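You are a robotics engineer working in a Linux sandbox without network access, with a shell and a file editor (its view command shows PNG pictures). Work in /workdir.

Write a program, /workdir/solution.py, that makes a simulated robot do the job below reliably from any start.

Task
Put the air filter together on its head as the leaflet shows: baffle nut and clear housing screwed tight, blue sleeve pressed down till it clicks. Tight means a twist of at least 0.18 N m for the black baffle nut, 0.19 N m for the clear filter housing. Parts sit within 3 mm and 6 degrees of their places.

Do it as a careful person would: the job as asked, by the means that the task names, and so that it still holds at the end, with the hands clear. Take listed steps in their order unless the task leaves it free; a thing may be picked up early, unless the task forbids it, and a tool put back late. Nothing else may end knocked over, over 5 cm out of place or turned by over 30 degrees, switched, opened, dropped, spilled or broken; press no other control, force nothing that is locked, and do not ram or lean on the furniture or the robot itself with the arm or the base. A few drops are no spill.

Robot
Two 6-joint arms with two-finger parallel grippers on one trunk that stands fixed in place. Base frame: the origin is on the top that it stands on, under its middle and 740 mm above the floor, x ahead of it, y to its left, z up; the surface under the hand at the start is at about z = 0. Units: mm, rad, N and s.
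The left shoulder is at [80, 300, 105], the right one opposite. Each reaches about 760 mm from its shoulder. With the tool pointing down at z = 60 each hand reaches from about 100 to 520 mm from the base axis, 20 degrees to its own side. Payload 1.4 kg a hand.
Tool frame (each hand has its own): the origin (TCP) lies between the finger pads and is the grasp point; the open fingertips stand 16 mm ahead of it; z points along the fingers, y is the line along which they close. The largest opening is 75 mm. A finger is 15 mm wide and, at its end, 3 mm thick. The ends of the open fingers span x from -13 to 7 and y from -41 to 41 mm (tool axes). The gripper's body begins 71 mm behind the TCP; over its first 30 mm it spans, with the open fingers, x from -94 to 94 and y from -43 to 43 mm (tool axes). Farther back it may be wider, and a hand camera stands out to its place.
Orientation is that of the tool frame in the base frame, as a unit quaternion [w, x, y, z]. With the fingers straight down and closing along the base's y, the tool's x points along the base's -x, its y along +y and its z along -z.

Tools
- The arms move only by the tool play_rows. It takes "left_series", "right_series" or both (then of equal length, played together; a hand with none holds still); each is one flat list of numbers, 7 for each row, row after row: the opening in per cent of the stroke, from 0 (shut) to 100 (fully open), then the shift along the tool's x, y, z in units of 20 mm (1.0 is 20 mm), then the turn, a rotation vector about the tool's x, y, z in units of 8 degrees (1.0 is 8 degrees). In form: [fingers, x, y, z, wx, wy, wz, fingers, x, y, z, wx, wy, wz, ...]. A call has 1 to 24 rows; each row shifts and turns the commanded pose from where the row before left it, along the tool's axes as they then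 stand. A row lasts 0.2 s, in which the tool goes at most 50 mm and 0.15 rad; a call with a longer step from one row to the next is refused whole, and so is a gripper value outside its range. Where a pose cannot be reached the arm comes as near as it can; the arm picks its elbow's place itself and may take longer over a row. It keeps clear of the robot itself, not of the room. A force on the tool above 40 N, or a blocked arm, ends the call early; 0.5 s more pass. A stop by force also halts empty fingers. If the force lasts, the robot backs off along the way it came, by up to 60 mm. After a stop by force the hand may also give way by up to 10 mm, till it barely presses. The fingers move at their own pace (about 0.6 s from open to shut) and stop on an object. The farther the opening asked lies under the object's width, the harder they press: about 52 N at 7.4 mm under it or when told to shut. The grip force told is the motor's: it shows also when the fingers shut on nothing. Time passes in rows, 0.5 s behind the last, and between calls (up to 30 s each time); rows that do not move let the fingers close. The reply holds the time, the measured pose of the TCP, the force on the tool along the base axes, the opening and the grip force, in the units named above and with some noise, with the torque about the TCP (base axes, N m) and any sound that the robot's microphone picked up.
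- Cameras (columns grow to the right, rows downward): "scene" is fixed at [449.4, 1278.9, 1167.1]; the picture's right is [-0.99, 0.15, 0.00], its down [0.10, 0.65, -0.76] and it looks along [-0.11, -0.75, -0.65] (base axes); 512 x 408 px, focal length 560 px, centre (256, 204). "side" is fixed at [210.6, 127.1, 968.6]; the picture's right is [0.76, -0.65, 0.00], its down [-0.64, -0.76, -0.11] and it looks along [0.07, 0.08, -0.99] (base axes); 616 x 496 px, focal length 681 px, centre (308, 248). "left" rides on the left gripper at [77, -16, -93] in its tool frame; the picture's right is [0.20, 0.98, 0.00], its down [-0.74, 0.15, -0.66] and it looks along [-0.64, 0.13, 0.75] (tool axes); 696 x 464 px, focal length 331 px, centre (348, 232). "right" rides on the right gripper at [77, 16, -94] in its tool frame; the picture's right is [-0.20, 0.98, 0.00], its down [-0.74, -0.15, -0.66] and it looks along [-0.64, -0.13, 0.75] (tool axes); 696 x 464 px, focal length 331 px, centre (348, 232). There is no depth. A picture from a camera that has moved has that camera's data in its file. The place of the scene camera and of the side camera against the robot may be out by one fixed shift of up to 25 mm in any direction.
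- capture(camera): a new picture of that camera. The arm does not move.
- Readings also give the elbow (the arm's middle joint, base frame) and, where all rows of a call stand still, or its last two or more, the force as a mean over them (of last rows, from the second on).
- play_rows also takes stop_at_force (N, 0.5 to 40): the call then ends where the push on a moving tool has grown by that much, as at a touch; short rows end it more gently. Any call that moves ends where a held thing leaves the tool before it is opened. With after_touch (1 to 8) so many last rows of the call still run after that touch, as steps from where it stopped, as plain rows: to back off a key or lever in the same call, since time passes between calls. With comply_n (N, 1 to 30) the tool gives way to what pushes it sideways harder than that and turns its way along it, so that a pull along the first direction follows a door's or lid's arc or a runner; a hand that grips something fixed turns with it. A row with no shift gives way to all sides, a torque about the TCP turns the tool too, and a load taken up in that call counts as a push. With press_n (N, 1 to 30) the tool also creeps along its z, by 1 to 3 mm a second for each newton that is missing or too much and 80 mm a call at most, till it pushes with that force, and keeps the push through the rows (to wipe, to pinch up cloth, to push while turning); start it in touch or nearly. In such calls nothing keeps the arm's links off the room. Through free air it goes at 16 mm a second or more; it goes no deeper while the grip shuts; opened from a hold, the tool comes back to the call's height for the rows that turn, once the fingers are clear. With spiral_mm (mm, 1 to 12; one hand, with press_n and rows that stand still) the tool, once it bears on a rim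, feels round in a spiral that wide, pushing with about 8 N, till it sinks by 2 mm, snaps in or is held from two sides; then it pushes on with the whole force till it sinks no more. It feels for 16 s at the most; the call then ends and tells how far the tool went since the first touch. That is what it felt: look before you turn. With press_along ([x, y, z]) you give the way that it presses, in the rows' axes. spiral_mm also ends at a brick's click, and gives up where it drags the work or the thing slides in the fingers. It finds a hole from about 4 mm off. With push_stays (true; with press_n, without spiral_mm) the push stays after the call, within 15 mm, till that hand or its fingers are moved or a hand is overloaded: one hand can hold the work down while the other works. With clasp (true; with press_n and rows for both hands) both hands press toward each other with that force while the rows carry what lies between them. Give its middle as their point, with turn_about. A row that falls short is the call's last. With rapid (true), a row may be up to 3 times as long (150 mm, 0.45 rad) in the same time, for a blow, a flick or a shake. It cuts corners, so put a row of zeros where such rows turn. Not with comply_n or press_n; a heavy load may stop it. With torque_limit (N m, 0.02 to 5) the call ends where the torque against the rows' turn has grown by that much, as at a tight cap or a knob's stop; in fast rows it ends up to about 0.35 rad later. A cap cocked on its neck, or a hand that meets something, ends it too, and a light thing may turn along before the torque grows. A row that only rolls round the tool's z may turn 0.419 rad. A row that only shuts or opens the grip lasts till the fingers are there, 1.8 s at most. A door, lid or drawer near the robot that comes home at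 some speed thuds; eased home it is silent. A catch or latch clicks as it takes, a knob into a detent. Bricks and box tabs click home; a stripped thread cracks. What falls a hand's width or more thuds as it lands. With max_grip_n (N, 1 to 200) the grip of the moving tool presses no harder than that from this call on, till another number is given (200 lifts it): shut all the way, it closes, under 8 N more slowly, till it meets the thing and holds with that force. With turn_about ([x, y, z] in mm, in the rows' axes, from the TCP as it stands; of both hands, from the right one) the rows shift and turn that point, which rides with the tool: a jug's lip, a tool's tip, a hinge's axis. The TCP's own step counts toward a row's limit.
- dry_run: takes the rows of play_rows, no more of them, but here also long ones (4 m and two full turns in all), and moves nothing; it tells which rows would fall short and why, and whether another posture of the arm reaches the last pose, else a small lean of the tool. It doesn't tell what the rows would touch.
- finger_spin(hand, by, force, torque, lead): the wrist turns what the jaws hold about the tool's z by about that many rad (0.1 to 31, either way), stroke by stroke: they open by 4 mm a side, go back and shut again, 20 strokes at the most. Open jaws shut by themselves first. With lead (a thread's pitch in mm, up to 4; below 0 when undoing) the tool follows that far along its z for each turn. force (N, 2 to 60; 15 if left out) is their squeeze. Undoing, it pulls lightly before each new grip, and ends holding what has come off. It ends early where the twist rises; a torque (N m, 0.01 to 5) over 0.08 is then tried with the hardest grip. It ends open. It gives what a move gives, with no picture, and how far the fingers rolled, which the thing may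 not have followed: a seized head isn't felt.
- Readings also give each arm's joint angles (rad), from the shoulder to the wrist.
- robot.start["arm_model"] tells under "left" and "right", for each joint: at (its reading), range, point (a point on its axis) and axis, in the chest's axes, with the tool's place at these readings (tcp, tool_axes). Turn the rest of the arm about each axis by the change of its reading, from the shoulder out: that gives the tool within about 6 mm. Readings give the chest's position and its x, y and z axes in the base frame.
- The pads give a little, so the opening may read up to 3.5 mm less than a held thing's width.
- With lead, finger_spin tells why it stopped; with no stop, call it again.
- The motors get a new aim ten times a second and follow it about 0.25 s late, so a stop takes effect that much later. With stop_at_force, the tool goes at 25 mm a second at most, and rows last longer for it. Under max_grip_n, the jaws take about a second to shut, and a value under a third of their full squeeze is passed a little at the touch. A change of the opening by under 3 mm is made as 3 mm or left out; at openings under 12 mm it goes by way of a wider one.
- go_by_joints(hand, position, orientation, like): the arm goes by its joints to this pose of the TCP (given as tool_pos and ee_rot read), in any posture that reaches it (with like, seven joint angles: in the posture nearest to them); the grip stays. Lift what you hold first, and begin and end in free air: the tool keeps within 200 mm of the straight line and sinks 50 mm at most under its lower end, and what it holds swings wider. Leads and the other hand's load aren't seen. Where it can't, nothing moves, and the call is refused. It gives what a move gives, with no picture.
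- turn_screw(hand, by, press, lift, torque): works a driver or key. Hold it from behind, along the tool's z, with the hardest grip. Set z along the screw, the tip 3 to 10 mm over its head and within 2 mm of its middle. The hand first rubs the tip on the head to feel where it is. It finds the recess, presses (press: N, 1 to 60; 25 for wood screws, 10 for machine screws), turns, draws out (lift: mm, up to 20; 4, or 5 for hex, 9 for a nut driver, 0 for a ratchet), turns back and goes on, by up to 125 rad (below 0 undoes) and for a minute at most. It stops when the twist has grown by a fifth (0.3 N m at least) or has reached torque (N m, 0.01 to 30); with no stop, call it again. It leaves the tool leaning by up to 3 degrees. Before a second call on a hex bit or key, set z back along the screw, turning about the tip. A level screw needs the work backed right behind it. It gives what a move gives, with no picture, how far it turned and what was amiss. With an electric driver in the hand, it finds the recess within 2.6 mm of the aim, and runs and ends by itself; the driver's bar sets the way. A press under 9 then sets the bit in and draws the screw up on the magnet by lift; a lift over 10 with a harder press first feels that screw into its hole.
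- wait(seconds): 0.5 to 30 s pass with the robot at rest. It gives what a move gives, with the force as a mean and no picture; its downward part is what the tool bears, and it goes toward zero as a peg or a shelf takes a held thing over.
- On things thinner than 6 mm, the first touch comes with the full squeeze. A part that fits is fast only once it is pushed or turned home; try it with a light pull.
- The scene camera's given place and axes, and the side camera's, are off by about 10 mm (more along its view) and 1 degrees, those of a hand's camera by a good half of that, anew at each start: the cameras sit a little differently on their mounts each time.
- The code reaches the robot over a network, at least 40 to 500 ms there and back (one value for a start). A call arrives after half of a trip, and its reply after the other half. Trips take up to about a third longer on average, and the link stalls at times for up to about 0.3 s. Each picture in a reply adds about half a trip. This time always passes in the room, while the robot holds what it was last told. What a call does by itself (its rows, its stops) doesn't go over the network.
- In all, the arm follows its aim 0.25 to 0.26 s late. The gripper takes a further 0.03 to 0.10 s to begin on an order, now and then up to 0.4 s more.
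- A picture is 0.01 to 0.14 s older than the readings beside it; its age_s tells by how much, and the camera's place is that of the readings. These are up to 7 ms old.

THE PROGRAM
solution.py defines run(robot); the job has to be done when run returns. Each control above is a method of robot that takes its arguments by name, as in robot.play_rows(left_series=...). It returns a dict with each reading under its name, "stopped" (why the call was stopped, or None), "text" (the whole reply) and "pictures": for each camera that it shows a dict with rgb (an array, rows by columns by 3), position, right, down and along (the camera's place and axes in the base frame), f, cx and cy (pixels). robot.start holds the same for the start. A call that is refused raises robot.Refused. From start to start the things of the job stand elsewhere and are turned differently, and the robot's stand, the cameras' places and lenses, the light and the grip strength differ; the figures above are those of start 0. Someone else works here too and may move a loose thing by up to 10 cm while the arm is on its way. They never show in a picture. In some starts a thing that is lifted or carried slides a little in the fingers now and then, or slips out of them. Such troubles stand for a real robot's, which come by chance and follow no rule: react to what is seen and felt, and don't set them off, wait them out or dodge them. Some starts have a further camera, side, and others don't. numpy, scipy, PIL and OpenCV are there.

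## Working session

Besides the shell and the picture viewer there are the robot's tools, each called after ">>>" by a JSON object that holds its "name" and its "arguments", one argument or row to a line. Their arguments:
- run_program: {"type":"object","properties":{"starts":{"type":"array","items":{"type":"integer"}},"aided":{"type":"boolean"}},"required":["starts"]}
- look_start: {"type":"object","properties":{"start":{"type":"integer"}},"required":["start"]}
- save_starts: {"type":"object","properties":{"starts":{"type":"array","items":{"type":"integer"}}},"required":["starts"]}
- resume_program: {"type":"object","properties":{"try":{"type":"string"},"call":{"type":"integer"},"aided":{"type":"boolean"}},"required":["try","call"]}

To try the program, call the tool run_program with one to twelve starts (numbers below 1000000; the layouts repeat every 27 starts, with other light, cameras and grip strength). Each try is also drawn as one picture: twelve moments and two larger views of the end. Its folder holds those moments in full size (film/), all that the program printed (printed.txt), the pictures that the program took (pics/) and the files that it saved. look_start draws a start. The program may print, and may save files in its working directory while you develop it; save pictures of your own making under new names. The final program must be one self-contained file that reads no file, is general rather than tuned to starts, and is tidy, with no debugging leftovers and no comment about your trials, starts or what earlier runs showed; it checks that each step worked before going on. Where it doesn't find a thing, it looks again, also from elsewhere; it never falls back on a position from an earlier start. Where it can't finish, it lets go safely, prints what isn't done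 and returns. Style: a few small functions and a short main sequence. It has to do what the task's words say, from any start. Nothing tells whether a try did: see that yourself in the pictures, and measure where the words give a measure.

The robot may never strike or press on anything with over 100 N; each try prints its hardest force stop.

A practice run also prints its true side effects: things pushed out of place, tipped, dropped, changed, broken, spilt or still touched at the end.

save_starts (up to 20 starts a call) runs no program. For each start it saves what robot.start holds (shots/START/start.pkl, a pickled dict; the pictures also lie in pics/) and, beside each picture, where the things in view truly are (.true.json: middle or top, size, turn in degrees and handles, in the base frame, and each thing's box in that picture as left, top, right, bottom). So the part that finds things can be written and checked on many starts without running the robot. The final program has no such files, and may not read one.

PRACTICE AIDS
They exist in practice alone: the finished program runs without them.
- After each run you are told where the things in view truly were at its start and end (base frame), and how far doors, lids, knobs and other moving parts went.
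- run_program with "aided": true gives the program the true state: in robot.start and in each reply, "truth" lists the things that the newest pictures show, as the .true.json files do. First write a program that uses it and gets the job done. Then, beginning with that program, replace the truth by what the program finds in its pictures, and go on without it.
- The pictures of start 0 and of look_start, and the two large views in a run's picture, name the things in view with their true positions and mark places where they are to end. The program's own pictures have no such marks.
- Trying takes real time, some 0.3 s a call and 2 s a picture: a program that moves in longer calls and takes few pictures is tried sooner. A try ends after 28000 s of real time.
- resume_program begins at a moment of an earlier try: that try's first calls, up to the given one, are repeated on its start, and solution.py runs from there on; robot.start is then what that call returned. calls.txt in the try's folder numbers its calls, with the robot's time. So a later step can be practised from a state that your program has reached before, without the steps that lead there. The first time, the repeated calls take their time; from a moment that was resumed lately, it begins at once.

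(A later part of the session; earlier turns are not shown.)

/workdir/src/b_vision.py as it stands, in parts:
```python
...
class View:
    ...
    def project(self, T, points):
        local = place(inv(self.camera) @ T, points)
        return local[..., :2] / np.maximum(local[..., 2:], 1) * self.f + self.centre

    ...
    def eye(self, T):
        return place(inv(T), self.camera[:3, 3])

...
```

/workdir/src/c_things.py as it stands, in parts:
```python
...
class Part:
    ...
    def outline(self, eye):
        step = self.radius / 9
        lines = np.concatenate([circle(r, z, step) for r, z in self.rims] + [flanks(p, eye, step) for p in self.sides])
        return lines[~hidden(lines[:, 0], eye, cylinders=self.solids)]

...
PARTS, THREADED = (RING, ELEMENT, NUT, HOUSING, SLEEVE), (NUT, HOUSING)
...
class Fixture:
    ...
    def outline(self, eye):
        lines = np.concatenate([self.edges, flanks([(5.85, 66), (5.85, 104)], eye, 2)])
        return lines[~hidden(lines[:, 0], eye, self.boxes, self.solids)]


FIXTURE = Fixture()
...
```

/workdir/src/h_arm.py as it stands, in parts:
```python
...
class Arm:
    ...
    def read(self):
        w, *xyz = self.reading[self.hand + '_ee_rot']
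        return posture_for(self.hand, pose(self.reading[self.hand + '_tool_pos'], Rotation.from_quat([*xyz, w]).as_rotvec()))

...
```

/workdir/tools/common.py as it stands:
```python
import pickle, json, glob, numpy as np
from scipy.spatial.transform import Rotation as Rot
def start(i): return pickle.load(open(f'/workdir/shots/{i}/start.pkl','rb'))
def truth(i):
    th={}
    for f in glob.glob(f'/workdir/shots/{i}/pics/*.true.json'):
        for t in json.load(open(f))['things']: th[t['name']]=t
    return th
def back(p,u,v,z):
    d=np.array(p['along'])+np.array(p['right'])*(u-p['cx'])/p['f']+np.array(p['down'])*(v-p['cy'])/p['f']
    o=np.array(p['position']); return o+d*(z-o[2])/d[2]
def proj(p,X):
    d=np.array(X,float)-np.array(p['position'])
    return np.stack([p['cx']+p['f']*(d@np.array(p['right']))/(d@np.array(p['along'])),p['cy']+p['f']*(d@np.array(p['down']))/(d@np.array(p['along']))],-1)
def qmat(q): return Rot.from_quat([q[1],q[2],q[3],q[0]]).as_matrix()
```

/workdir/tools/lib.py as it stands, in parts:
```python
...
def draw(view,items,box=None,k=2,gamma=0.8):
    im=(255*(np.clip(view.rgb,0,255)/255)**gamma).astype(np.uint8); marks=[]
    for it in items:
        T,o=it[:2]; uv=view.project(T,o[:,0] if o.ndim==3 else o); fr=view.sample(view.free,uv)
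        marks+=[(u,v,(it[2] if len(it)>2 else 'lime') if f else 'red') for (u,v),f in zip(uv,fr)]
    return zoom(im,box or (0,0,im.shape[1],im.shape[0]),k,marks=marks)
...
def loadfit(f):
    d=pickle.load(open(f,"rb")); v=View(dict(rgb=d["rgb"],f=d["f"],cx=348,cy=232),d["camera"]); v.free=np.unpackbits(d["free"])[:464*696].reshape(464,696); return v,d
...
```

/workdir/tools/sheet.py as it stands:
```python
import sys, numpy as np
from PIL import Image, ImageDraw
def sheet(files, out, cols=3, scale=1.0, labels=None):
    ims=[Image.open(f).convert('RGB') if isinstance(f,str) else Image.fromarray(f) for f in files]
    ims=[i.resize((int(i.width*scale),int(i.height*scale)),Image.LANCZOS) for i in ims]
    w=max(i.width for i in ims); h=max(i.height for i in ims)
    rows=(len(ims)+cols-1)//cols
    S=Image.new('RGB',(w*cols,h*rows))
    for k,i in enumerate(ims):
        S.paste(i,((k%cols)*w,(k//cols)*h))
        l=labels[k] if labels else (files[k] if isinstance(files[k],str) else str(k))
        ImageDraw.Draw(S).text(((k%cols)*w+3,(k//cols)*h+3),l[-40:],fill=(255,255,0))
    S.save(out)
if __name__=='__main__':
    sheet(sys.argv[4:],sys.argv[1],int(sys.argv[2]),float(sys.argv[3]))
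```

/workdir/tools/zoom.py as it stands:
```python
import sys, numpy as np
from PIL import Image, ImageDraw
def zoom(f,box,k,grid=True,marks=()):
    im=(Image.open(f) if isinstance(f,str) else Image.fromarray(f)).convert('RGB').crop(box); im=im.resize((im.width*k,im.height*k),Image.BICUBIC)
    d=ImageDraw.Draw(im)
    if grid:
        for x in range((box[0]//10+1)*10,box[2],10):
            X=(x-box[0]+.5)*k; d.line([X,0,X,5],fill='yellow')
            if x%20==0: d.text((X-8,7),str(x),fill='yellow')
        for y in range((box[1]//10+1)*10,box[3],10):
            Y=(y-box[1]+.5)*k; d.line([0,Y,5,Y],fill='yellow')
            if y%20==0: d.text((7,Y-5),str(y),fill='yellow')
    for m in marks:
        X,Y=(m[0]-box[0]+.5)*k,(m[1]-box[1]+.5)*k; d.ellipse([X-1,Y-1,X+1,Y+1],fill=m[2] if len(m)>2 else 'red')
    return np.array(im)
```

View /workdir/runs/019_start3/film.png

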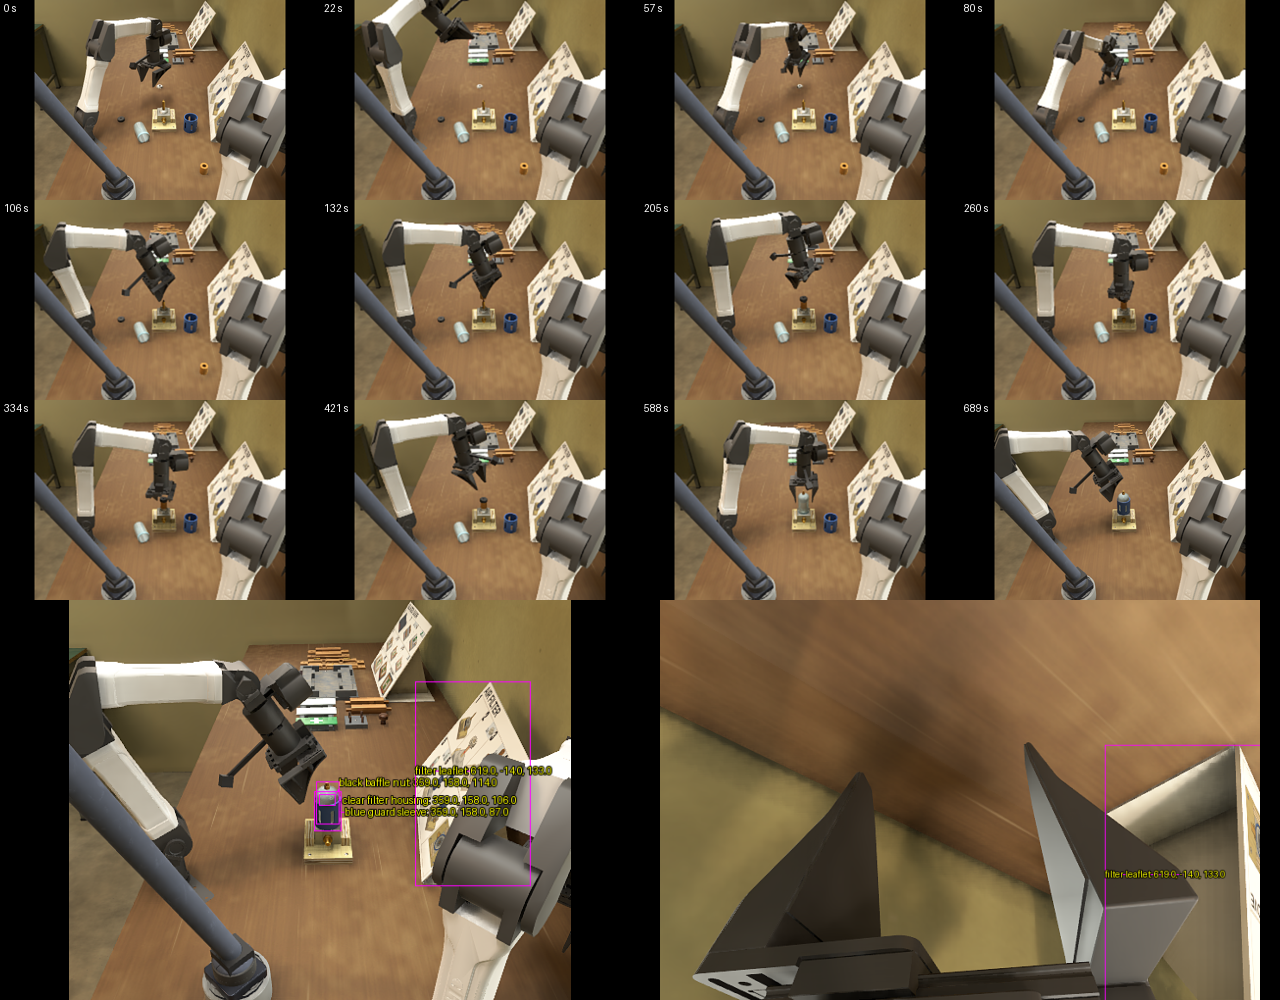

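```bash
cd /workdir; W=200 tools/lg . "CHECKPOINT done_nut" | cut -c1-200
```

```text
/workdir/runs/019_start3
CHECKPOINT done_nut call 191
PLAN filter housing -3.4 left tilt 55 
#192 t=425 l p1 max_grip_n=60 [332.5 148.7 195.2] F -0.1 0.5 -1.2 M -0.02 0.0 -0.01 op 64.2 0.0 
travel left [-0.13 0.12 2.05 1.35 1.07 0.89] 4 short 0
#193 t=428 l p10 [262.4 216.3 101.5] F 0.6 -0.9 0.7 M -0.05 0.1 0.07 op 64.2 0.1 
 sight filter housing 0.50 [209.46 114.27 26.44] 0.0
 m housing share 0.64 [-1.95 -0.04 0.38 -0.1 0.34 0.12] chi 1
 at filter housing [232.06 160.08 23.]
#195 t=431 l p5 [240.9 184.2 50.8] F -0.4 1.2 0.9 M 0.03 0.05 -0.08 op 64.2 0.2 
#196 t=432 l p1 [242.2 182.4 53.] F 0.8 0.5 0.0 M 0.08 -0.03 -0.03 op 64.2 0.1 
 m housing share 0.52 [2.56 0.17 5.54 0.32 -0.65 0.03] chi 14
#198 t=435 l p2 [240.8 174.7 37.] F 1.3 1.8 1.0 M 0.03 0.0 -0.05 op 64.2 0.1 
 m housing share 0.45 [-0.64 0.39 0.98 0.03 -0.03 0.02] chi 3
#200 t=437 l p1 [238.4 172. 30.4] F -1.5 0.2 0.8 M 0.03 0.02 -0.03 op 64.2 0.1 
#201 t=438 l p1 max_grip_n=40 [238. 171.4 30.1] F 2.4 1.2 0.4 M -0.02 0.06 -0.03 op 46.3 37.3 
#202 t=440 l p1 [239.4 171.8 38.4] F -3.9 -0.2 -0.6 M 0.07 0.0 0.01 op 46.0 38.3 
#203 t=441 l p4 [260.2 216.8 100.3] F -3.7 -1.8 -0.8 M -0.05 -0.08 0.03 op 46.0 37.2 
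 m housing share 0.53 [-1.84 0.06 0.68 0.32 0.95 -0.01] chi 3
 m housing share 0.60 [-3.19 -0.24 0.69 0.09 2.15 0.] chi 1
travel left [0.43 -0.47 2.2 0.43 1.53 -0.02] 4 short 0
#205 t=448 l p21 [351.9 160.2 190.7] rel [-2.7 4.2 132.5] F -1.0 -0.7 0.5 M 0.0 0.05 0.06 op 46.0 38.0 
 m housing share 0.54 [-0.18 0.23 0.17 -0.03 0.23 -0.] chi 1
 m housing share 0.57 [-0.98 0.06 0.1 -0.08 1.13 -0.] chi 0
 m head share 0.00 [-0. 0. 0. 0. -0. -0.] chi 0
align miss [-5.03 -1.16 5.62 -0.61 1.24 0.01]
#207 t=450 l p1 [355.8 157.8 184.8] rel [-0.7 -1.2 126.9] F 0.3 0.5 1.7 M 0.03 0.1 -0.01 op 46.0 37.6 
#208 t=451 l p1 [356.3 158.5 184.5] rel [0.4 -0.8 126.6] F -1.4 1.5 -1.5 M 0.01 0.06 -0.02 op 46.0 37.5 
#209 t=452 l p1 [356.3 158.8 185.] rel [0.5 -0.7 127.1] F 1.3 0.2 -0.4 M -0.01 -0.01 -0.02 op 46.0 37.1 
 m housing share 0.52 [-0. 0.12 0.08 0.02 0.06 -0.] chi 0
 m housing share 0.53 [1.24 0.42 0.14 0.05 -1.02 -0.] chi 2
 m head share 0.00 [-0. 0. 0. 0. -0. -0.] chi 0
align miss [0.77 0.35 0.1 0.15 0. -0.03]
CHECKPOINT over_housing call 210
#211 t=456 l p10 [354.7 158.3 128.9] rel [-0.8 0.3 71.] F -0.3 0.4 1.8 M 0.01 0.09 0.01 op 46.0 36.9 
 m housing share 0.57 [0.01 0.03 0.05 -0. 0.09 -0.] chi 0
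 m housing share 0.59 [-0.63 0.02 -0.02 0. 0.84 -0.] chi 0
 m head share 0.25 [-1.59 0.05 -0.56 0.11 0.11 -0.29] chi 1
align miss [-0.54 -0.68 -0.04 0.27 0.2 -0.09]
#213 t=459 l p8 press_n=3 [357. 157.8 122.4] rel [0.7 -2.5 64.6] F -2.1 -0.3 2.0 M 0.04 0.1 0.01 op 46.3 37.4 
#214 t=464 l p2 press_n=5 spiral_mm=4 [354.5 159.6 116.8] rel [0.4 -1. 59.2] F -1.9 0.3 1.5 M 0.07 0.15 0.02 op 46.3 33.0 stopped in row 2 (left hand): it sank and bears again, or is held from two sid
#215 t=466 l p4 press_n=3 [354.7 159.7 116.7] rel [0.6 -1. 59.1] F -6.1 2.2 -0.1 M -0.16 -0.34 0.02 op 46.3 33.2 
#216 t=469 l p9 press_n=3 [359.4 161. 115.8] rel [-3.3 -2.6 58.2] F -2.2 1.1 6.5 M 0.0 0.42 0.08 op 46.3 32.5 
#217 t=470 l p3 press_n=5 [360.5 162.4 117.2] rel [-0.2 -1.2 59.5] F -1.0 -3.7 -6.8 M -0.34 0.35 0.04 op 46.3 33.4 
#218 t=472 l p1 max_grip_n=60 [360.3 162.2 116.8] F -0.4 -0.7 -0.3 M -0.01 -0.01 0.0 op 64.2 0.1 
withdraw [34.74 34.9 34.59]
#219 t=474 l p4 [358.2 163.2 200.1] F -4.4 -1.0 -2.1 M -0.01 -0.01 0.02 op 64.2 0.0 
travel left [1.12 0.34 1.84 1.2 2.44 -0.77] 4 short 0
#220 t=479 l p17 [312. 116.4 114.8] F 1.1 -3.0 -0.6 M -0.02 0.03 0.03 op 64.2 0.1 
 m head share 0.85 [-2.21 -1.29 0.89 -0.34 0.46 -0.25] chi 7
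INSPECT filter housing 0.56 [-0.56 0.14 60.64 -1.05 -0.53 0.] colour 0.23
STROKE 0.0 240.00000000000003
#222 t=481 l p1 max_grip_n=60 [312.1 117.9 113.3] F -0.3 0.8 -0.9 M 0.01 0.05 0.03 op 64.2 0.1 
travel left [0.33 0.19 1.4 1.55 1.57 1.94] 4 short 0
#223 t=486 l p24 [320.9 130.1 154.] F 1.8 -1.4 0.3 M 0.03 -0.06 -0.02 op 64.2 0.1 
#224 t=489 l p9 [358.5 152.5 178.6] F 1.9 -1.8 1.6 M 0.03 -0.03 -0.04 op 64.2 0.0 {'left hand out of reach, approached as far as the arm can': 'row 9 (row 9: joint 4 at its end (1 is at the shoulder);
#225 t=491 l p2 [359.9 154. 178.4] F 1.7 -1.7 1.7 M 0.05 0.0 -0.03 op 64.2 0.2 {'left hand out of reach, approached as far as the arm can': 'row 2 (row 2: joint 4 at its end (1 is at the shoulder); sh
#226 t=492 l p1 [360.6 154.2 178.2] F -0.3 -1.0 2.4 M 0.05 -0.03 -0.06 op 64.2 0.0 
#227 t=493 l p1 [359.7 154.1 177.] F 2.4 -1.8 2.6 M 0.06 0.01 0.01 op 64.2 0.1 
 m head share 0.69 [-0. -1.59 -0.37 -0.2 0.08 0.1] chi 1
#229 t=496 l p4 [360.3 154.5 120.] F 1.6 0.3 1.6 M 0.02 0.09 -0.03 op 64.2 0.1 
 m head share 0.71 [-0.53 -0.54 -0.72 -0.04 0.11 0.04] chi 1
CHECKPOINT stroke_housing call 230
#231 t=498 l p1 max_grip_n=25 [360.5 154.8 120.5] F 0.2 -0.5 -0.2 M -0.02 0.0 0.02 op 46.3 22.1 
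#232 t=507 l p24 torque_limit=0.12 [360.7 157. 119.2] F 1.8 -1.4 0.0 M 0.26 -0.3 0.07 op 46.3 21.5 
#233 t=510 l p12 torque_limit=0.12 [362.1 156.2 119.1] F 3.8 -3.4 3.4 M 0.12 0.29 0.06 op 46.3 21.7 
#234 t=512 l p1 max_grip_n=60 [362.1 156.5 118.9] F -0.2 0.5 -1.2 M -0.03 0.0 -0.01 op 64.2 0.1 
#235 t=518 l p24 [359.9 154.4 120.5] F -4.3 1.3 -1.7 M 0.0 -0.05 -0.04 op 64.2 0.0 
#236 t=520 l p7 [362.2 155. 119.9] F 3.3 -0.9 0.2 M -0.01 -0.03 -0.04 op 64.2 0.1 
#237 t=523 l p1 max_grip_n=25 [360.4 155.3 120.5] F 6.1 -1.3 3.2 M 0.05 0.4 0.01 op 46.0 20.8 
#238 t=529 l p24 torque_limit=0.12 [361.6 155.8 119.9] F 4.5 -3.2 3.2 M 0.18 -0.01 0.06 op 46.0 21.3 
#239 t=532 l p12 torque_limit=0.12 [361.2 156.2 119.7] F 1.9 -1.8 2.4 M -0.43 -0.29 0.12 op 46.0 20.8 
#240 t=534 l p1 max_grip_n=60 [361.3 156. 118.9] F 3.1 -3.5 1.7 M -0.03 0.05 0.05 op 64.2 0.0 
#241 t=540 l p24 [361.9 154.6 120.6] F 1.4 -1.6 0.4 M -0.03 0.03 -0.05 op 64.2 0.0 
#242 t=542 l p7 [362.2 155.2 121.1] F -3.3 2.8 -1.8 M 0.02 -0.04 -0.03 op 64.2 0.0 
#243 t=543 l p1 [361.5 155.1 120.] F -1.6 1.0 -1.8 M 0.02 -0.04 -0.04 op 64.2 0.1 
#244 t=546 l p1 max_grip_n=25 [360.3 154.7 119.8] F 5.8 -0.2 3.5 M 0.06 0.55 -0.07 op 45.5 22.7 
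#245 t=554 l p24 torque_limit=0.12 [361. 156.3 119.6] F -1.6 -0.7 0.3 M 0.27 -0.34 0.13 op 45.5 22.0 
#246 t=558 l p12 torque_limit=0.12 [361.6 156.3 119.7] F 4.6 -2.9 1.4 M -0.17 0.12 0.06 op 45.5 22.4 
#247 t=559 l p1 max_grip_n=60 [361.9 155.7 119.4] F 2.5 -2.5 1.4 M -0.03 0.08 0.05 op 63.4 0.0 
#248 t=565 l p24 [361. 155.6 119.6] F -2.3 -0.2 -2.3 M -0.02 -0.05 -0.02 op 63.4 0.1 
#249 t=567 l p7 [362.6 155.1 120.7] F 2.8 0.2 2.0 M 0.03 0.02 -0.03 op 63.4 0.1 
#250 t=569 l p1 [361.8 154.4 120.] F 2.5 -0.3 0.5 M -0.01 -0.01 -0.04 op 63.4 0.1 
#251 t=571 l p1 max_grip_n=25 [360.9 154.7 119.8] F 3.8 -2.4 0.9 M 0.12 0.29 0.01 op 46.3 20.6 
#252 t=577 l p24 torque_limit=0.12 [360.8 156.5 119.8] F 1.4 -1.5 0.4 M 0.16 -0.42 0.1 op 46.3 20.9 
#253 t=581 l p12 torque_limit=0.12 [361.9 156.9 119.2] F -1.8 1.0 0.2 M -0.08 -0.33 0.07 op 46.3 20.6 
#254 t=582 l p1 max_grip_n=60 [361.6 156.5 119.6] F 2.9 -2.2 0.6 M -0.02 0.05 0.03 op 64.2 0.0 
#255 t=588 l p24 [361. 154.3 120.7] F -4.8 2.4 -1.4 M 0.03 -0.06 -0.03 op 64.2 0.0 
#256 t=590 l p6 [361.5 154.9 120.1] F -1.8 0.8 -1.6 M 0.0 -0.05 -0.06 op 64.2 0.1 
#257 t=592 l p1 max_grip_n=25 [360.8 155.9 121.] F 1.5 -0.1 2.7 M 0.07 -0.04 0.07 op 46.3 21.2 
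#258 t=596 l p24 torque_limit=0.12 [360.6 155.2 120.5] F 3.8 -0.8 2.9 M 0.0 0.12 -0.18 op 46.3 21.2 stopped in row 9 (left hand): the torque grew by the amount asked; the commanded pose is now the mea
#259 t=598 l p1 max_grip_n=60 [360.7 155.5 120.5] F 0.0 -0.1 0.4 M -0.03 0.02 0.03 op 64.2 0.1 
#260 t=600 l p7 [360.7 154.3 118.9] F 3.0 -0.3 1.1 M 0.02 0.05 -0.06 op 64.2 0.1 
#261 t=602 l p1 max_grip_n=60 [360.7 154.3 120.] F -2.6 1.8 0.5 M -0.03 -0.09 -0.03 op 45.8 56.1 
#262 t=606 l p24 torque_limit=0.3 [360.3 153.9 120.3] F 1.0 -0.1 -0.6 M 0.14 0.6 -0.14 op 45.8 55.7 stopped in row 6 (left hand): the torque grew by the amount asked; the commanded pose is now the mea
#263 t=607 l p1 max_grip_n=60 [360.4 154.1 120.3] F 1.0 0.5 -0.7 M 0.02 0.01 0.02 op 63.7 0.1 
#264 t=609 l p3 [360.3 154.1 118.8] F 4.5 -0.8 1.0 M -0.02 0.04 -0.06 op 63.7 0.0 
withdraw [1.85 1.88 33.59]
#265 t=610 l p4 [349.3 158.6 192.1] F 0.3 0.5 -2.6 M 0.02 -0.02 0.0 op 63.7 0.0 
travel left [-0.26 0.1 2.13 1.09 0.7 1.82] 4 short 0
#266 t=614 l p11 [352.5 219.5 118.9] F -0.5 0.2 1.4 M 0.05 0.05 -0.03 op 63.7 0.1 
 m head share 0.90 [-1. -0.45 0.19 0.03 -0.08 -0.16] chi 2
INSPECT filter housing 0.72 [0.96 0.24 56.19 -0.18 0.19 -0.] colour 0.40
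CHECKPOINT done_housing call 267
PLAN guard sleeve -2.7 left tilt 30 
#268 t=616 l p1 max_grip_n=60 [352.7 219.6 117.5] F 2.2 0.4 1.2 M 0.0 0.03 0.06 op 71.8 0.1 
travel left [0.58 0.1 1.74 0.79 1.44 -0.23] 4 short 0
#269 t=622 l p24 [383.7 197.7 261.6] F 3.3 0.2 3.3 M 0.0 0.09 0.05 op 71.8 0.0 
#270 t=624 l p6 [371.4 82.5 131.9] F 2.8 -1.6 1.6 M -0.01 0.08 -0.03 op 71.8 0.1 
 sight guard sleeve 0.76 [400.42 42.89 2.4] 1.0
 m sleeve share 0.89 [0.22 -0.16 1.73 -0.36 -0.35 -0.04] chi 1
 at guard sleeve [398.78 44.52 31.]
#272 t=627 l p4 [386.5 58.5 83.6] F -0.5 2.1 1.6 M 0.05 0.01 -0.08 op 71.8 0.0 
#273 t=628 l p1 [385.9 58.8 80.2] F 0.8 0.5 2.2 M 0.05 0.0 -0.07 op 71.8 0.1 
 m sleeve share 0.89 [0.28 -2.22 0.95 -0.35 -0.28 -0.09] chi 2
#275 t=630 l p2 [392. 50.9 63.5] F -4.0 2.8 -0.6 M 0.07 0.04 0.0 op 71.8 0.1 
 m sleeve share 0.84 [-0.07 -1.57 0.47 -0.19 -0.05 -0.08] chi 2
#277 t=632 l p1 [394.1 45.6 57.1] F -1.3 3.4 0.4 M 0.05 0.06 -0.07 op 71.8 0.0 
#278 t=634 l p1 [395.7 47. 56.1] F -0.2 -0.2 1.8 M 0.04 0.06 -0.01 op 71.8 0.0 
#279 t=635 l p1 [394.6 48. 55.] F 3.2 -1.9 0.4 M 0.03 0.02 -0.02 op 71.8 0.0 
#280 t=636 l p1 max_grip_n=40 [394.2 47.9 54.1] F 2.2 -2.0 -0.1 M 0.05 0.09 -0.01 op 53.8 37.3 
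#281 t=638 l p1 [395.5 46.9 64.1] F -3.6 2.8 -3.1 M -0.06 -0.03 0.0 op 53.8 37.6 
#282 t=639 l p4 [365.7 78.9 128.] F 0.7 -1.6 -1.0 M -0.01 -0.09 0.05 op 53.8 37.3 
 m sleeve share 0.80 [0.51 -0.25 0.38 0.24 -0.29 -0.] chi 1
travel left [0.44 -0.04 1.51 1.15 1.55 -0.03] 4 short 0
#284 t=643 l p8 [355.9 158.3 224.6] rel [-0.9 0.2 170.8] F 1.0 -1.3 2.7 M 0.0 0.06 0.03 op 53.8 37.3 
 m sleeve share 0.75 [0.1 0.05 -0.09 -0. 0.06 -0.] chi 0
 m sleeve share 0.75 [0.16 0.06 -0.16 -0.01 0.12 -0.] chi 0
 m head share 0.14 [0.53 1.22 -0.36 0.16 -0.06 0.08] chi 0
align miss [-0.39 -0.75 7.77 -0.42 0.25 -0.18]
#286 t=645 l p1 [356.4 158.7 215.2] rel [0.4 0.2 161.4] F 3.5 -1.2 3.4 M -0.01 0.04 0.01 op 53.8 37.7 
#287 t=646 l p1 [356.3 158.1 216.] rel [0.1 -0.4 162.2] F 0.2 0.0 -2.4 M -0.03 0.01 0.0 op 53.8 37.0 
#288 t=647 l p1 [356.9 157.6 218.8] rel [0.2 -1.2 165.] F -0.9 1.4 -1.0 M -0.03 -0.01 -0.04 op 53.8 37.3 
 m sleeve share 0.72 [0.07 0.02 -0.07 0.02 0.05 -0.] chi 0
 m sleeve share 0.72 [0.09 0.01 -0.06 0.02 0.03 -0.] chi 0
 m head share 0.14 [-0.45 1.03 -0.48 0.15 0.07 0.] chi 0
align miss [1.22 -0.17 1.97 0.26 -0.14 -0.03]
#290 t=649 l p1 [355.5 159.5 216.2] rel [-0.1 1.4 162.3] F 2.1 -2.5 3.0 M 0.02 0.0 0.02 op 54.1 37.2 
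#291 t=650 l p1 [355.6 158.4 216.4] rel [-0.6 0.6 162.6] F 0.2 0.7 -2.4 M -0.01 -0.02 0.03 op 54.1 37.9 
#292 t=652 l p1 [355.7 158.3 216.7] rel [-0.5 0.3 162.9] F -1.0 1.2 -2.2 M -0.02 0.04 0.02 op 54.1 38.1 
 m sleeve share 0.72 [0.06 0.03 -0.05 0. 0.04 -0.] chi 0
 m sleeve share 0.74 [0.07 0.03 -0.03 0.01 0.02 -0.] chi 0
 m head share 0.17 [-0.62 0.82 -0.44 0.12 0.09 -0.02] chi 0
align miss [-0.39 -0.36 -0.15 -0.01 0.17 -0.19]
CHECKPOINT over_sleeve call 293
#294 t=658 l p24 press_n=3 [355.4 158.4 173.8] rel [-0.5 0.3 119.9] F 1.1 0.3 1.8 M 0.04 0.07 -0.02 op 54.1 37.7 
#295 t=680 l p2 press_n=5 spiral_mm=4 [353.8 162.7 110.] rel [1. -0.7 57.] F 1.3 -2.6 5.7 M 0.01 -0.1 -0.12 op 54.1 37.8 {'the left tool went since the first touch': [-0.5, 1.7, -0.6]}
#296 t=681 l p3 press_n=3 [353.8 162.8 110.] rel [1.2 -0.5 56.9] F 2.6 -2.3 5.1 M 0.08 -0.05 -0.1 op 54.1 37.5 
#297 t=683 l p3 press_n=6 [353.9 163. 109.6] rel [1.4 -0.5 56.5] F 0.4 -4.0 9.8 M 0.2 -0.05 -0.07 op 54.1 37.9 
#298 t=685 l p3 press_n=30 [352.3 163.1 100.8] rel [0.5 0.2 47.8] F -9.7 0.5 26.2 M 0.38 -0.35 -0.02 op 54.1 34.7 {'heard': 'snap'}
#299 t=686 l p1 max_grip_n=60 [342.7 174.9 85.7] F -0.6 -1.3 1.5 M -0.08 -0.06 -0.03 op 72.3 0.2 
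withdraw [25.47 17.62 16.47]
#300 t=688 l p4 [305.2 197.7 152.1] F 0.3 -0.8 -2.2 M -0.02 -0.03 0.0 op 72.3 0.1 
 m head share 0.85 [0.13 1.73 -0.33 -0.02 0.05 0.21] chi 3
INSPECT guard sleeve 0.84 [-0.28 0.91 57.22 -0.65 -0.2 -0.] colour 0.47
CHECKPOINT done_sleeve call 301
```

```bash
cd /workdir; W=170 tools/lg . . | sed -n '/^fixture/,/done_nut/p' | grep -v -E "^#[0-9]+ t=[0-9]+ l p[0-9]+ (max_grip_n=[0-9]+ )?\[" | cut -c1-170 | grep -v "^travel"; grep -n "^29[5-9]" runs/019_start3/calls.txt | cut -c1-200; ls runs/019_start3/fits | grep housing.jpg | tr '\n' ' '
```

```text
fixture [np.float64(0.81), np.float64(0.8), np.float64(0.67), np.float64(0.23), np.float64(0.16)]
 m head share 0.93 [0.07 0.06 -8.74 1.47 1.01 -0.01] chi 1
 m head share 0.89 [1.36 0.44 -0.17 -0.02 0.03 0.01] chi 0
 m head share 0.81 [-1.15 0.08 -0.31 0.01 0.08 -0.05] chi 0
 m head share 0.79 [-0.32 1.79 -1.08 -0.28 0.7 0.14] chi 5
 m head share 0.91 [-2.68 -0.93 -0.05 -0.18 0.33 -0.03] chi 1
 m head share 0.89 [-0.28 0.2 0.12 -0.19 0.2 0.07] chi 1
 sight guard sleeve 0.69 [399.93 46.04 0.41] 1.0
 sight guard sleeve 0.89 [400.71 46.42 3.99] 1.0
 sight guard sleeve 0.81 [401.29 45.27 7.32] 1.0
 sight guard sleeve 0.51 [400.42 38.55 -8.42] 1.0
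 sight guard sleeve 0.68 [397.79 40.04 9.18] 1.0
 m sleeve share 0.96 [0.48 -1.49 2.99 -0.49 0.13 -0.03] chi 2
 at guard sleeve [402.45 48.86 31.]
 sight filter housing 0.62 [213.73 125.06 18.41] 0.0
 sight filter housing 0.63 [214.71 124.18 17.89] 0.0
 sight filter housing 0.63 [215.05 122.73 15.52] 0.0
 sight filter housing 0.65 [216.1 122.05 19.8] 0.0
 sight filter housing 0.11 [38.19 -218.65 24.03] 0.0
 m housing share 0.83 [0.15 0.84 -3.03 -0.46 -0.02 0.01] chi 0
 at filter housing [235.96 164.99 23.]
 sight baffle nut 0.69 [240.91 306.53 15.98] 1.0
 sight baffle nut 0.46 [237.55 299.77 -6.28] 1.0
 sight baffle nut 0.19 [566.82 382.95 -11.92] 1.0
 sight baffle nut 0.16 [85.54 -350.45 -1.47] 1.0
 sight baffle nut 0.30 [76.75 -310.89 -1.47] 1.0
 m nut share 0.78 [-3.23 -5.17 0.2 -0.04 -0.01 -0.] chi 0
 at baffle nut [237.68 301.73 6.]
 sight filter element 0.00 1.0
 sight filter element 0.00 1.0
 sight filter element 0.76 [255.06 -134.49 -6.11] 1.0
 sight filter element 0.78 [253.39 -136.46 -4.56] 1.0
 sight filter element 0.75 [254.84 -135.2 -4.06] 1.0
 m element share 0.87 [0.85 2.29 -0.75 0.06 0.11 0.04] chi 0
 at filter element [254.62 -134.7 16.]
 sight swirl ring 0.92 [564.46 379.11 -4.46] 1.0
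 sight swirl ring 0.85 [565.51 378.63 -4.2] 1.0
 sight swirl ring 0.91 [566.61 378.76 -3.45] 1.0
 sight swirl ring 0.92 [565.52 376.18 -3.69] 1.0
 sight swirl ring 0.24 [510.04 -206.36 -0.87] 1.0
 m ring share 0.96 [-2.51 0.72 -0.76 -0.02 0.1 0.04] chi 0
 at swirl ring [562.6 379.7 5.]
leaflet [620. -23. -0.] head [361.32 155.48 44.76] offsets [0. -0.37 -0.17 -0.43 -0.73 -0.15]
CHECKPOINT survey call 25
PLAN swirl ring -3.4 left tilt 22 
 sight swirl ring 0.79 [563.9 379.64 -3.31] 1.0
 m ring share 0.86 [-1.69 -0.48 -1.55 -0.04 0.25 -0.02] chi 0
 at swirl ring [563.06 379.28 5.]
 m ring share 0.11 [3.22 2.5 3.66 0.18 -0.59 0.03] chi 5
withdraw [49.74 49.6 52.5]
TROUBLE swirl ring it has been moved
PLAN swirl ring -3.5 left tilt 22 
 sight swirl ring 0.88 [603.63 466.55 -3.57] 1.0
 m ring share 0.91 [-2.68 -2.31 -1.44 -0.05 0.2 -0.02] chi 0
 at swirl ring [601.69 464.48 5.]
TROUBLE swirl ring it stands elsewhere
PLAN swirl ring -3.6 left tilt 37 
 sight swirl ring 0.87 [604.46 464.87 -2.63] 1.0
 m ring share 0.87 [-3.78 -1.36 -0.56 0.01 0.04 0.] chi 0
 at swirl ring [600.85 463.48 5.]
 m ring share 0.80 [-0.85 0.61 -0.17 0.04 0.01 0.03] chi 0
 m ring share 0.75 [0.64 -0.1 -0.2 -0.02 -0.05 -0.01] chi 0
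 m ring share 0.76 [-0.3 0.99 -0.28 -0.18 -0.05 0.04] chi 1
 m ring share 0.76 [-0.66 0.94 -0.18 -0.17 0.1 0.04] chi 1
 m ring share 0.58 [0. -0.11 -0.18 0.02 -0.07 -0.] chi 0
 m ring share 0.62 [3.06 -0.12 -1.21 -0.01 -0.95 -0.] chi 1
 m head share 0.71 [-1.19 0.86 0.14 -0.03 0.19 -0.02] chi 1
align miss [1.2 -1.19 5.75 0.41 -0.36 -0.19]
 m ring share 0.62 [-0.04 -0.17 -0.15 0.07 -0.07 -0.] chi 1
 m ring share 0.65 [2.46 -0.16 -1.01 0.05 -1.29 -0.] chi 1
 m head share 0.73 [0.01 0.09 -0.05 -0.12 0.09 0.08] chi 1
align miss [0.08 -0.16 0.44 0.07 0.03 0.03]
CHECKPOINT over_ring call 56
#57 t=100 l p24 press_n=3 [356.5 157.1 83.9] rel [0.3 -1.3 65.2] F -1.9 0.9 10.0 M -0.03 0.19 -0.01 op 31.7 36.8 
withdraw [29.74 30.92 30.64]
 m head share 0.82 [-0.92 -0.45 0.61 -0.14 0.02 0.05] chi 1
INSPECT swirl ring 0.74 [-0.04 -0.13 65.94 0.57 -0.11 -0.] colour 0.01
CHECKPOINT done_ring call 61
PLAN filter element -2.6 left tilt 22 
 sight filter element 0.68 [254.74 -132.21 2.24] 1.0
 m element share 0.85 [0.07 0.05 1.98 -0.5 -0.15 0.01] chi 1
 at filter element [254.04 -129.87 16.]
 m element share 0.81 [0.31 -2.37 2.21 -0.51 -0.18 -0.01] chi 2
 m element share 0.66 [0.77 -0.89 1.2 -0.31 -0.07 0.01] chi 1
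 m element share 0.66 [0.8 -0.13 1.59 -0.16 -0.61 -0.] chi 2
 m element share 0.72 [0.86 -0.13 1.6 -0.19 -0.9 0.] chi 0
 m element share 0.73 [0.07 -0.01 -0.08 0.04 0.09 -0.] chi 0
 m element share 0.71 [-0.35 -0.07 0.05 -0.12 1.92 0.] chi 0
 m head share 0.82 [0.64 -0.45 0.09 0.04 0.08 0.09] chi 1
align miss [-2.47 -3.61 7.11 -0. 0.21 0.44]
 m element share 0.77 [0.04 -0.02 -0.02 0.02 0.05 -0.] chi 0
 m element share 0.76 [0.1 -0.01 -0.07 0.01 0.14 -0.] chi 0
 m head share 0.79 [-0.18 0.57 -0.23 0.18 0.13 0.02] chi 1
align miss [-0.66 0.29 -0.54 0.03 -0.05 0.07]
CHECKPOINT over_element call 84
#85 t=143 l p19 press_n=3 [357.7 157.5 120.9] rel [0.5 -0.6 96.1] F 1.3 -0.1 0.5 M 0.0 0.04 0.03 op 25.2 36.9 
withdraw [36.15 35.74 35.55]
 m head share 0.88 [-0.61 -0.65 -0.27 -0. 0.13 -0.17] chi 1
INSPECT filter element 0.83 [0.59 -0.75 75.53 -0.83 -0.37 -0.] colour 0.39
CHECKPOINT done_element call 89
PLAN baffle nut -2.6 left tilt 7 
 sight baffle nut 0.71 [237.47 300.5 2.75] 1.0
 m nut share 0.72 [0.71 0.36 0.73 0.1 -0.21 0.02] chi 1
 at baffle nut [237.11 300.42 6.]
 m nut share 0.75 [0.48 0.25 -0.31 0.07 0.08 0.01] chi 0
 m nut share 0.72 [-0.01 0.36 -0.32 0.02 0.05 -0.] chi 0
 m nut share 0.74 [0.33 -0.15 -0.36 -0. 0.02 -0.] chi 0
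 m nut share 0.76 [0.63 -0.11 -0.64 0.01 -0.25 -0.] chi 0
 m nut share 0.71 [0.03 0. -0.06 -0.02 0.1 0.] chi 0
 m nut share 0.70 [-0.01 0. -0.06 -0.01 0.37 0.] chi 0
 m head share 0.79 [-0.12 -0.19 -0.26 -0.01 0.22 -0.08] chi 1
align miss [0.92 -0.1 8.49 0.35 -0.39 0.13]
 m nut share 0.64 [0.01 -0.03 -0.03 -0.03 0.04 0.] chi 0
 m nut share 0.65 [-0.07 -0.03 0.02 -0.03 0.25 0.] chi 0
 m head share 0.75 [-0.13 0.13 0.11 0.02 0.22 -0.08] chi 1
align miss [-0.39 0.08 0.02 -0.21 0.16 0.12]
CHECKPOINT over_nut call 108
#109 t=177 l p7 press_n=3 [361.1 156. 131.] rel [0. 0.1 113.] F 4.9 -3.5 5.0 M 0.1 0.14 0.06 op 30.7 37.8 
#110 t=194 l p2 press_n=5 spiral_mm=4 [361.9 155.6 127.8] rel [-0. -0.3 109.9] F -5.4 1.8 7.2 M -0.04 -0.18 -0.01 op 30.9 34.1 {'the left tool went since the first touch'
#111 t=196 l p3 press_n=3 [361.7 155.4 128.3] rel [-0.3 -0.3 110.4] F -5.3 2.4 1.3 M 0.01 -0.13 -0.05 op 30.9 34.6 
#112 t=198 l p9 press_n=3 [362.3 156.2 128.] rel [0.8 -0.1 110.1] F -7.5 1.7 2.4 M 0.15 -0.41 0.09 op 31.2 34.2 
#113 t=200 l p3 press_n=5 [362.3 156.1 129.1] rel [0.7 -0.1 111.2] F -9.5 3.0 -11.4 M 0.09 -0.54 0.07 op 31.2 34.7 
withdraw [-16.58 -18.57 36.5]
 m head share 0.81 [0.36 -0.61 -0.16 -0.02 -0.26 -0.14] chi 2
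INSPECT baffle nut 0.63 [-0.06 0.37 113.42 -0.09 0.04 -0.] colour 0.50
STROKE 0.0 240.00000000000003
 m head share 0.67 [0.18 -1.16 -0.33 -0.16 0.14 0.11] chi 1
 m head share 0.71 [0.48 -0.26 -1. 0.01 0.01 0.19] chi 1
CHECKPOINT stroke_nut call 126
#130 t=233 l p24 torque_limit=0.12 [361.5 155.9 126.2] F -6.3 1.9 0.2 M 0.1 -0.33 0.1 op 30.9 21.0 
#131 t=237 l p12 torque_limit=0.12 [360.6 156.3 126.6] F 1.9 -4.4 3.2 M 0.12 0.0 0.07 op 30.9 21.3 
#137 t=256 l p24 torque_limit=0.12 [361.5 155. 127.5] F 5.4 -4.4 2.2 M 0.32 -0.17 0.08 op 29.9 20.9 
#138 t=260 l p12 torque_limit=0.12 [359.4 155.1 127.5] F 5.8 -3.8 3.0 M 0.17 0.31 0.11 op 29.9 20.6 
#144 t=280 l p24 torque_limit=0.12 [360.7 154.4 128.] F 5.2 -1.7 3.5 M 0.0 0.16 0.06 op 30.7 20.7 
#145 t=284 l p12 torque_limit=0.12 [360.5 155.7 127.8] F 4.0 -2.8 2.1 M 0.11 0.16 0.05 op 30.7 22.6 
#152 t=306 l p24 torque_limit=0.12 [361.3 155.7 127.9] F 4.6 -3.5 4.6 M 0.05 0.12 0.09 op 30.9 21.5 
#153 t=309 l p12 torque_limit=0.12 [360.5 155.9 127.7] F 2.4 -3.1 2.4 M -0.17 -0.1 0.06 op 30.9 22.5 
#159 t=329 l p24 torque_limit=0.12 [361.3 153.7 127.4] F 6.5 -3.1 2.5 M 0.05 0.29 0.1 op 29.9 22.6 
#160 t=332 l p12 torque_limit=0.12 [359.6 155.3 127.1] F 5.3 -4.8 2.1 M 0.25 0.37 0.08 op 29.9 21.9 
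#166 t=352 l p24 torque_limit=0.12 [361.1 155.1 127.5] F 3.4 -2.3 3.1 M 0.07 -0.19 0.08 op 30.7 21.7 
#167 t=355 l p12 torque_limit=0.12 [360.4 156.1 127.3] F 3.7 -3.7 2.7 M 0.08 0.16 0.07 op 30.7 21.3 
#173 t=375 l p24 torque_limit=0.12 [361.6 154.9 127.1] F 2.2 -2.4 3.2 M 0.05 -0.14 0.02 op 30.9 21.4 
#174 t=379 l p12 torque_limit=0.12 [359.6 154.9 127.3] F 4.1 -1.7 0.7 M -0.03 0.07 0.11 op 30.9 21.1 
#180 t=400 l p24 torque_limit=0.12 [361.2 155.1 127.5] F 3.1 -3.1 1.8 M 0.09 -0.36 0.06 op 29.9 21.2 
#181 t=403 l p12 torque_limit=0.12 [360.1 155.2 127.5] F -2.9 2.9 -0.8 M -0.12 -0.15 -0.12 op 29.9 21.4 stopped in row 10 (left hand): the torque grew by the amount asked
#186 t=417 l p24 torque_limit=0.3 [360.9 158.4 127.6] F 1.7 -1.2 1.6 M 0.14 -0.25 -0.06 op 30.2 56.0 stopped in row 4 (left hand): the torque grew by the amount asked; th
withdraw [-8.38 -8.22 35.39]
 m head share 0.73 [-0.09 -0.68 0.16 -0.11 0.21 0.03] chi 1
INSPECT baffle nut 0.84 [-0.82 0. 110.11 -0.1 -1.17 -0.] colour 0.50
CHECKPOINT done_nut call 191
295:295 679.8 s play_rows
296:296 681.3 s play_rows
297:297 682.8 s play_rows
298:298 684.9 s play_rows
299:299 686.3 s play_rows
025_007_housing.jpg 194_057_housing.jpg 197_058_housing.jpg 199_059_housing.jpg 204_060_housing.jpg 204_061_housing.jpg 206_062_housing.jpg 206_063_housing.jpg 210_065_housing.jpg 210_066_housing.jpg 212_068_housing.jpg 212_069_housing.jpg 221_072_housing.jpg 267_076_housing.jpg 
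```

```bash
cd /workdir; cat > /tmp/v1.py <<'E'
exec(open('/workdir/tools/lib.py').read())
def crop(f,thing,k=3,raw=False,pad=14):
    v,d=loadfit(f); T=d['pose']; uv=v.project(T,thing.hull)
    box=tuple(int(x) for x in (*np.maximum(uv.min(0)-pad,0),*np.minimum(uv.max(0)+pad,(696,464))))
    k=max(1,int(round(k*200/max(box[2]-box[0],box[3]-box[1]))))
    return draw(v,[] if raw else [(T,thing.outline(v.eye(T)))],box,k,0.7)
if __name__=='__main__':
    thing={p.name.split()[-1]:p for p in (*PARTS,FIXTURE)}
    sheet([crop(f,thing[f[:-4].split('_')[-1]],float(sys.argv[2])) for f in sys.argv[3:]],'view/s.png',int(sys.argv[1]),1.0,[f.split('/')[1][:14]+' '+f.split('/')[-1][:-4] for f in sys.argv[3:]])
E
d=runs/019_start3/fits; python3 /tmp/v1.py 3 2.6 $d/{194_057,197_058,204_061,212_069,221_072,267_076}_housing.pkl
```

```text
(no output)
```

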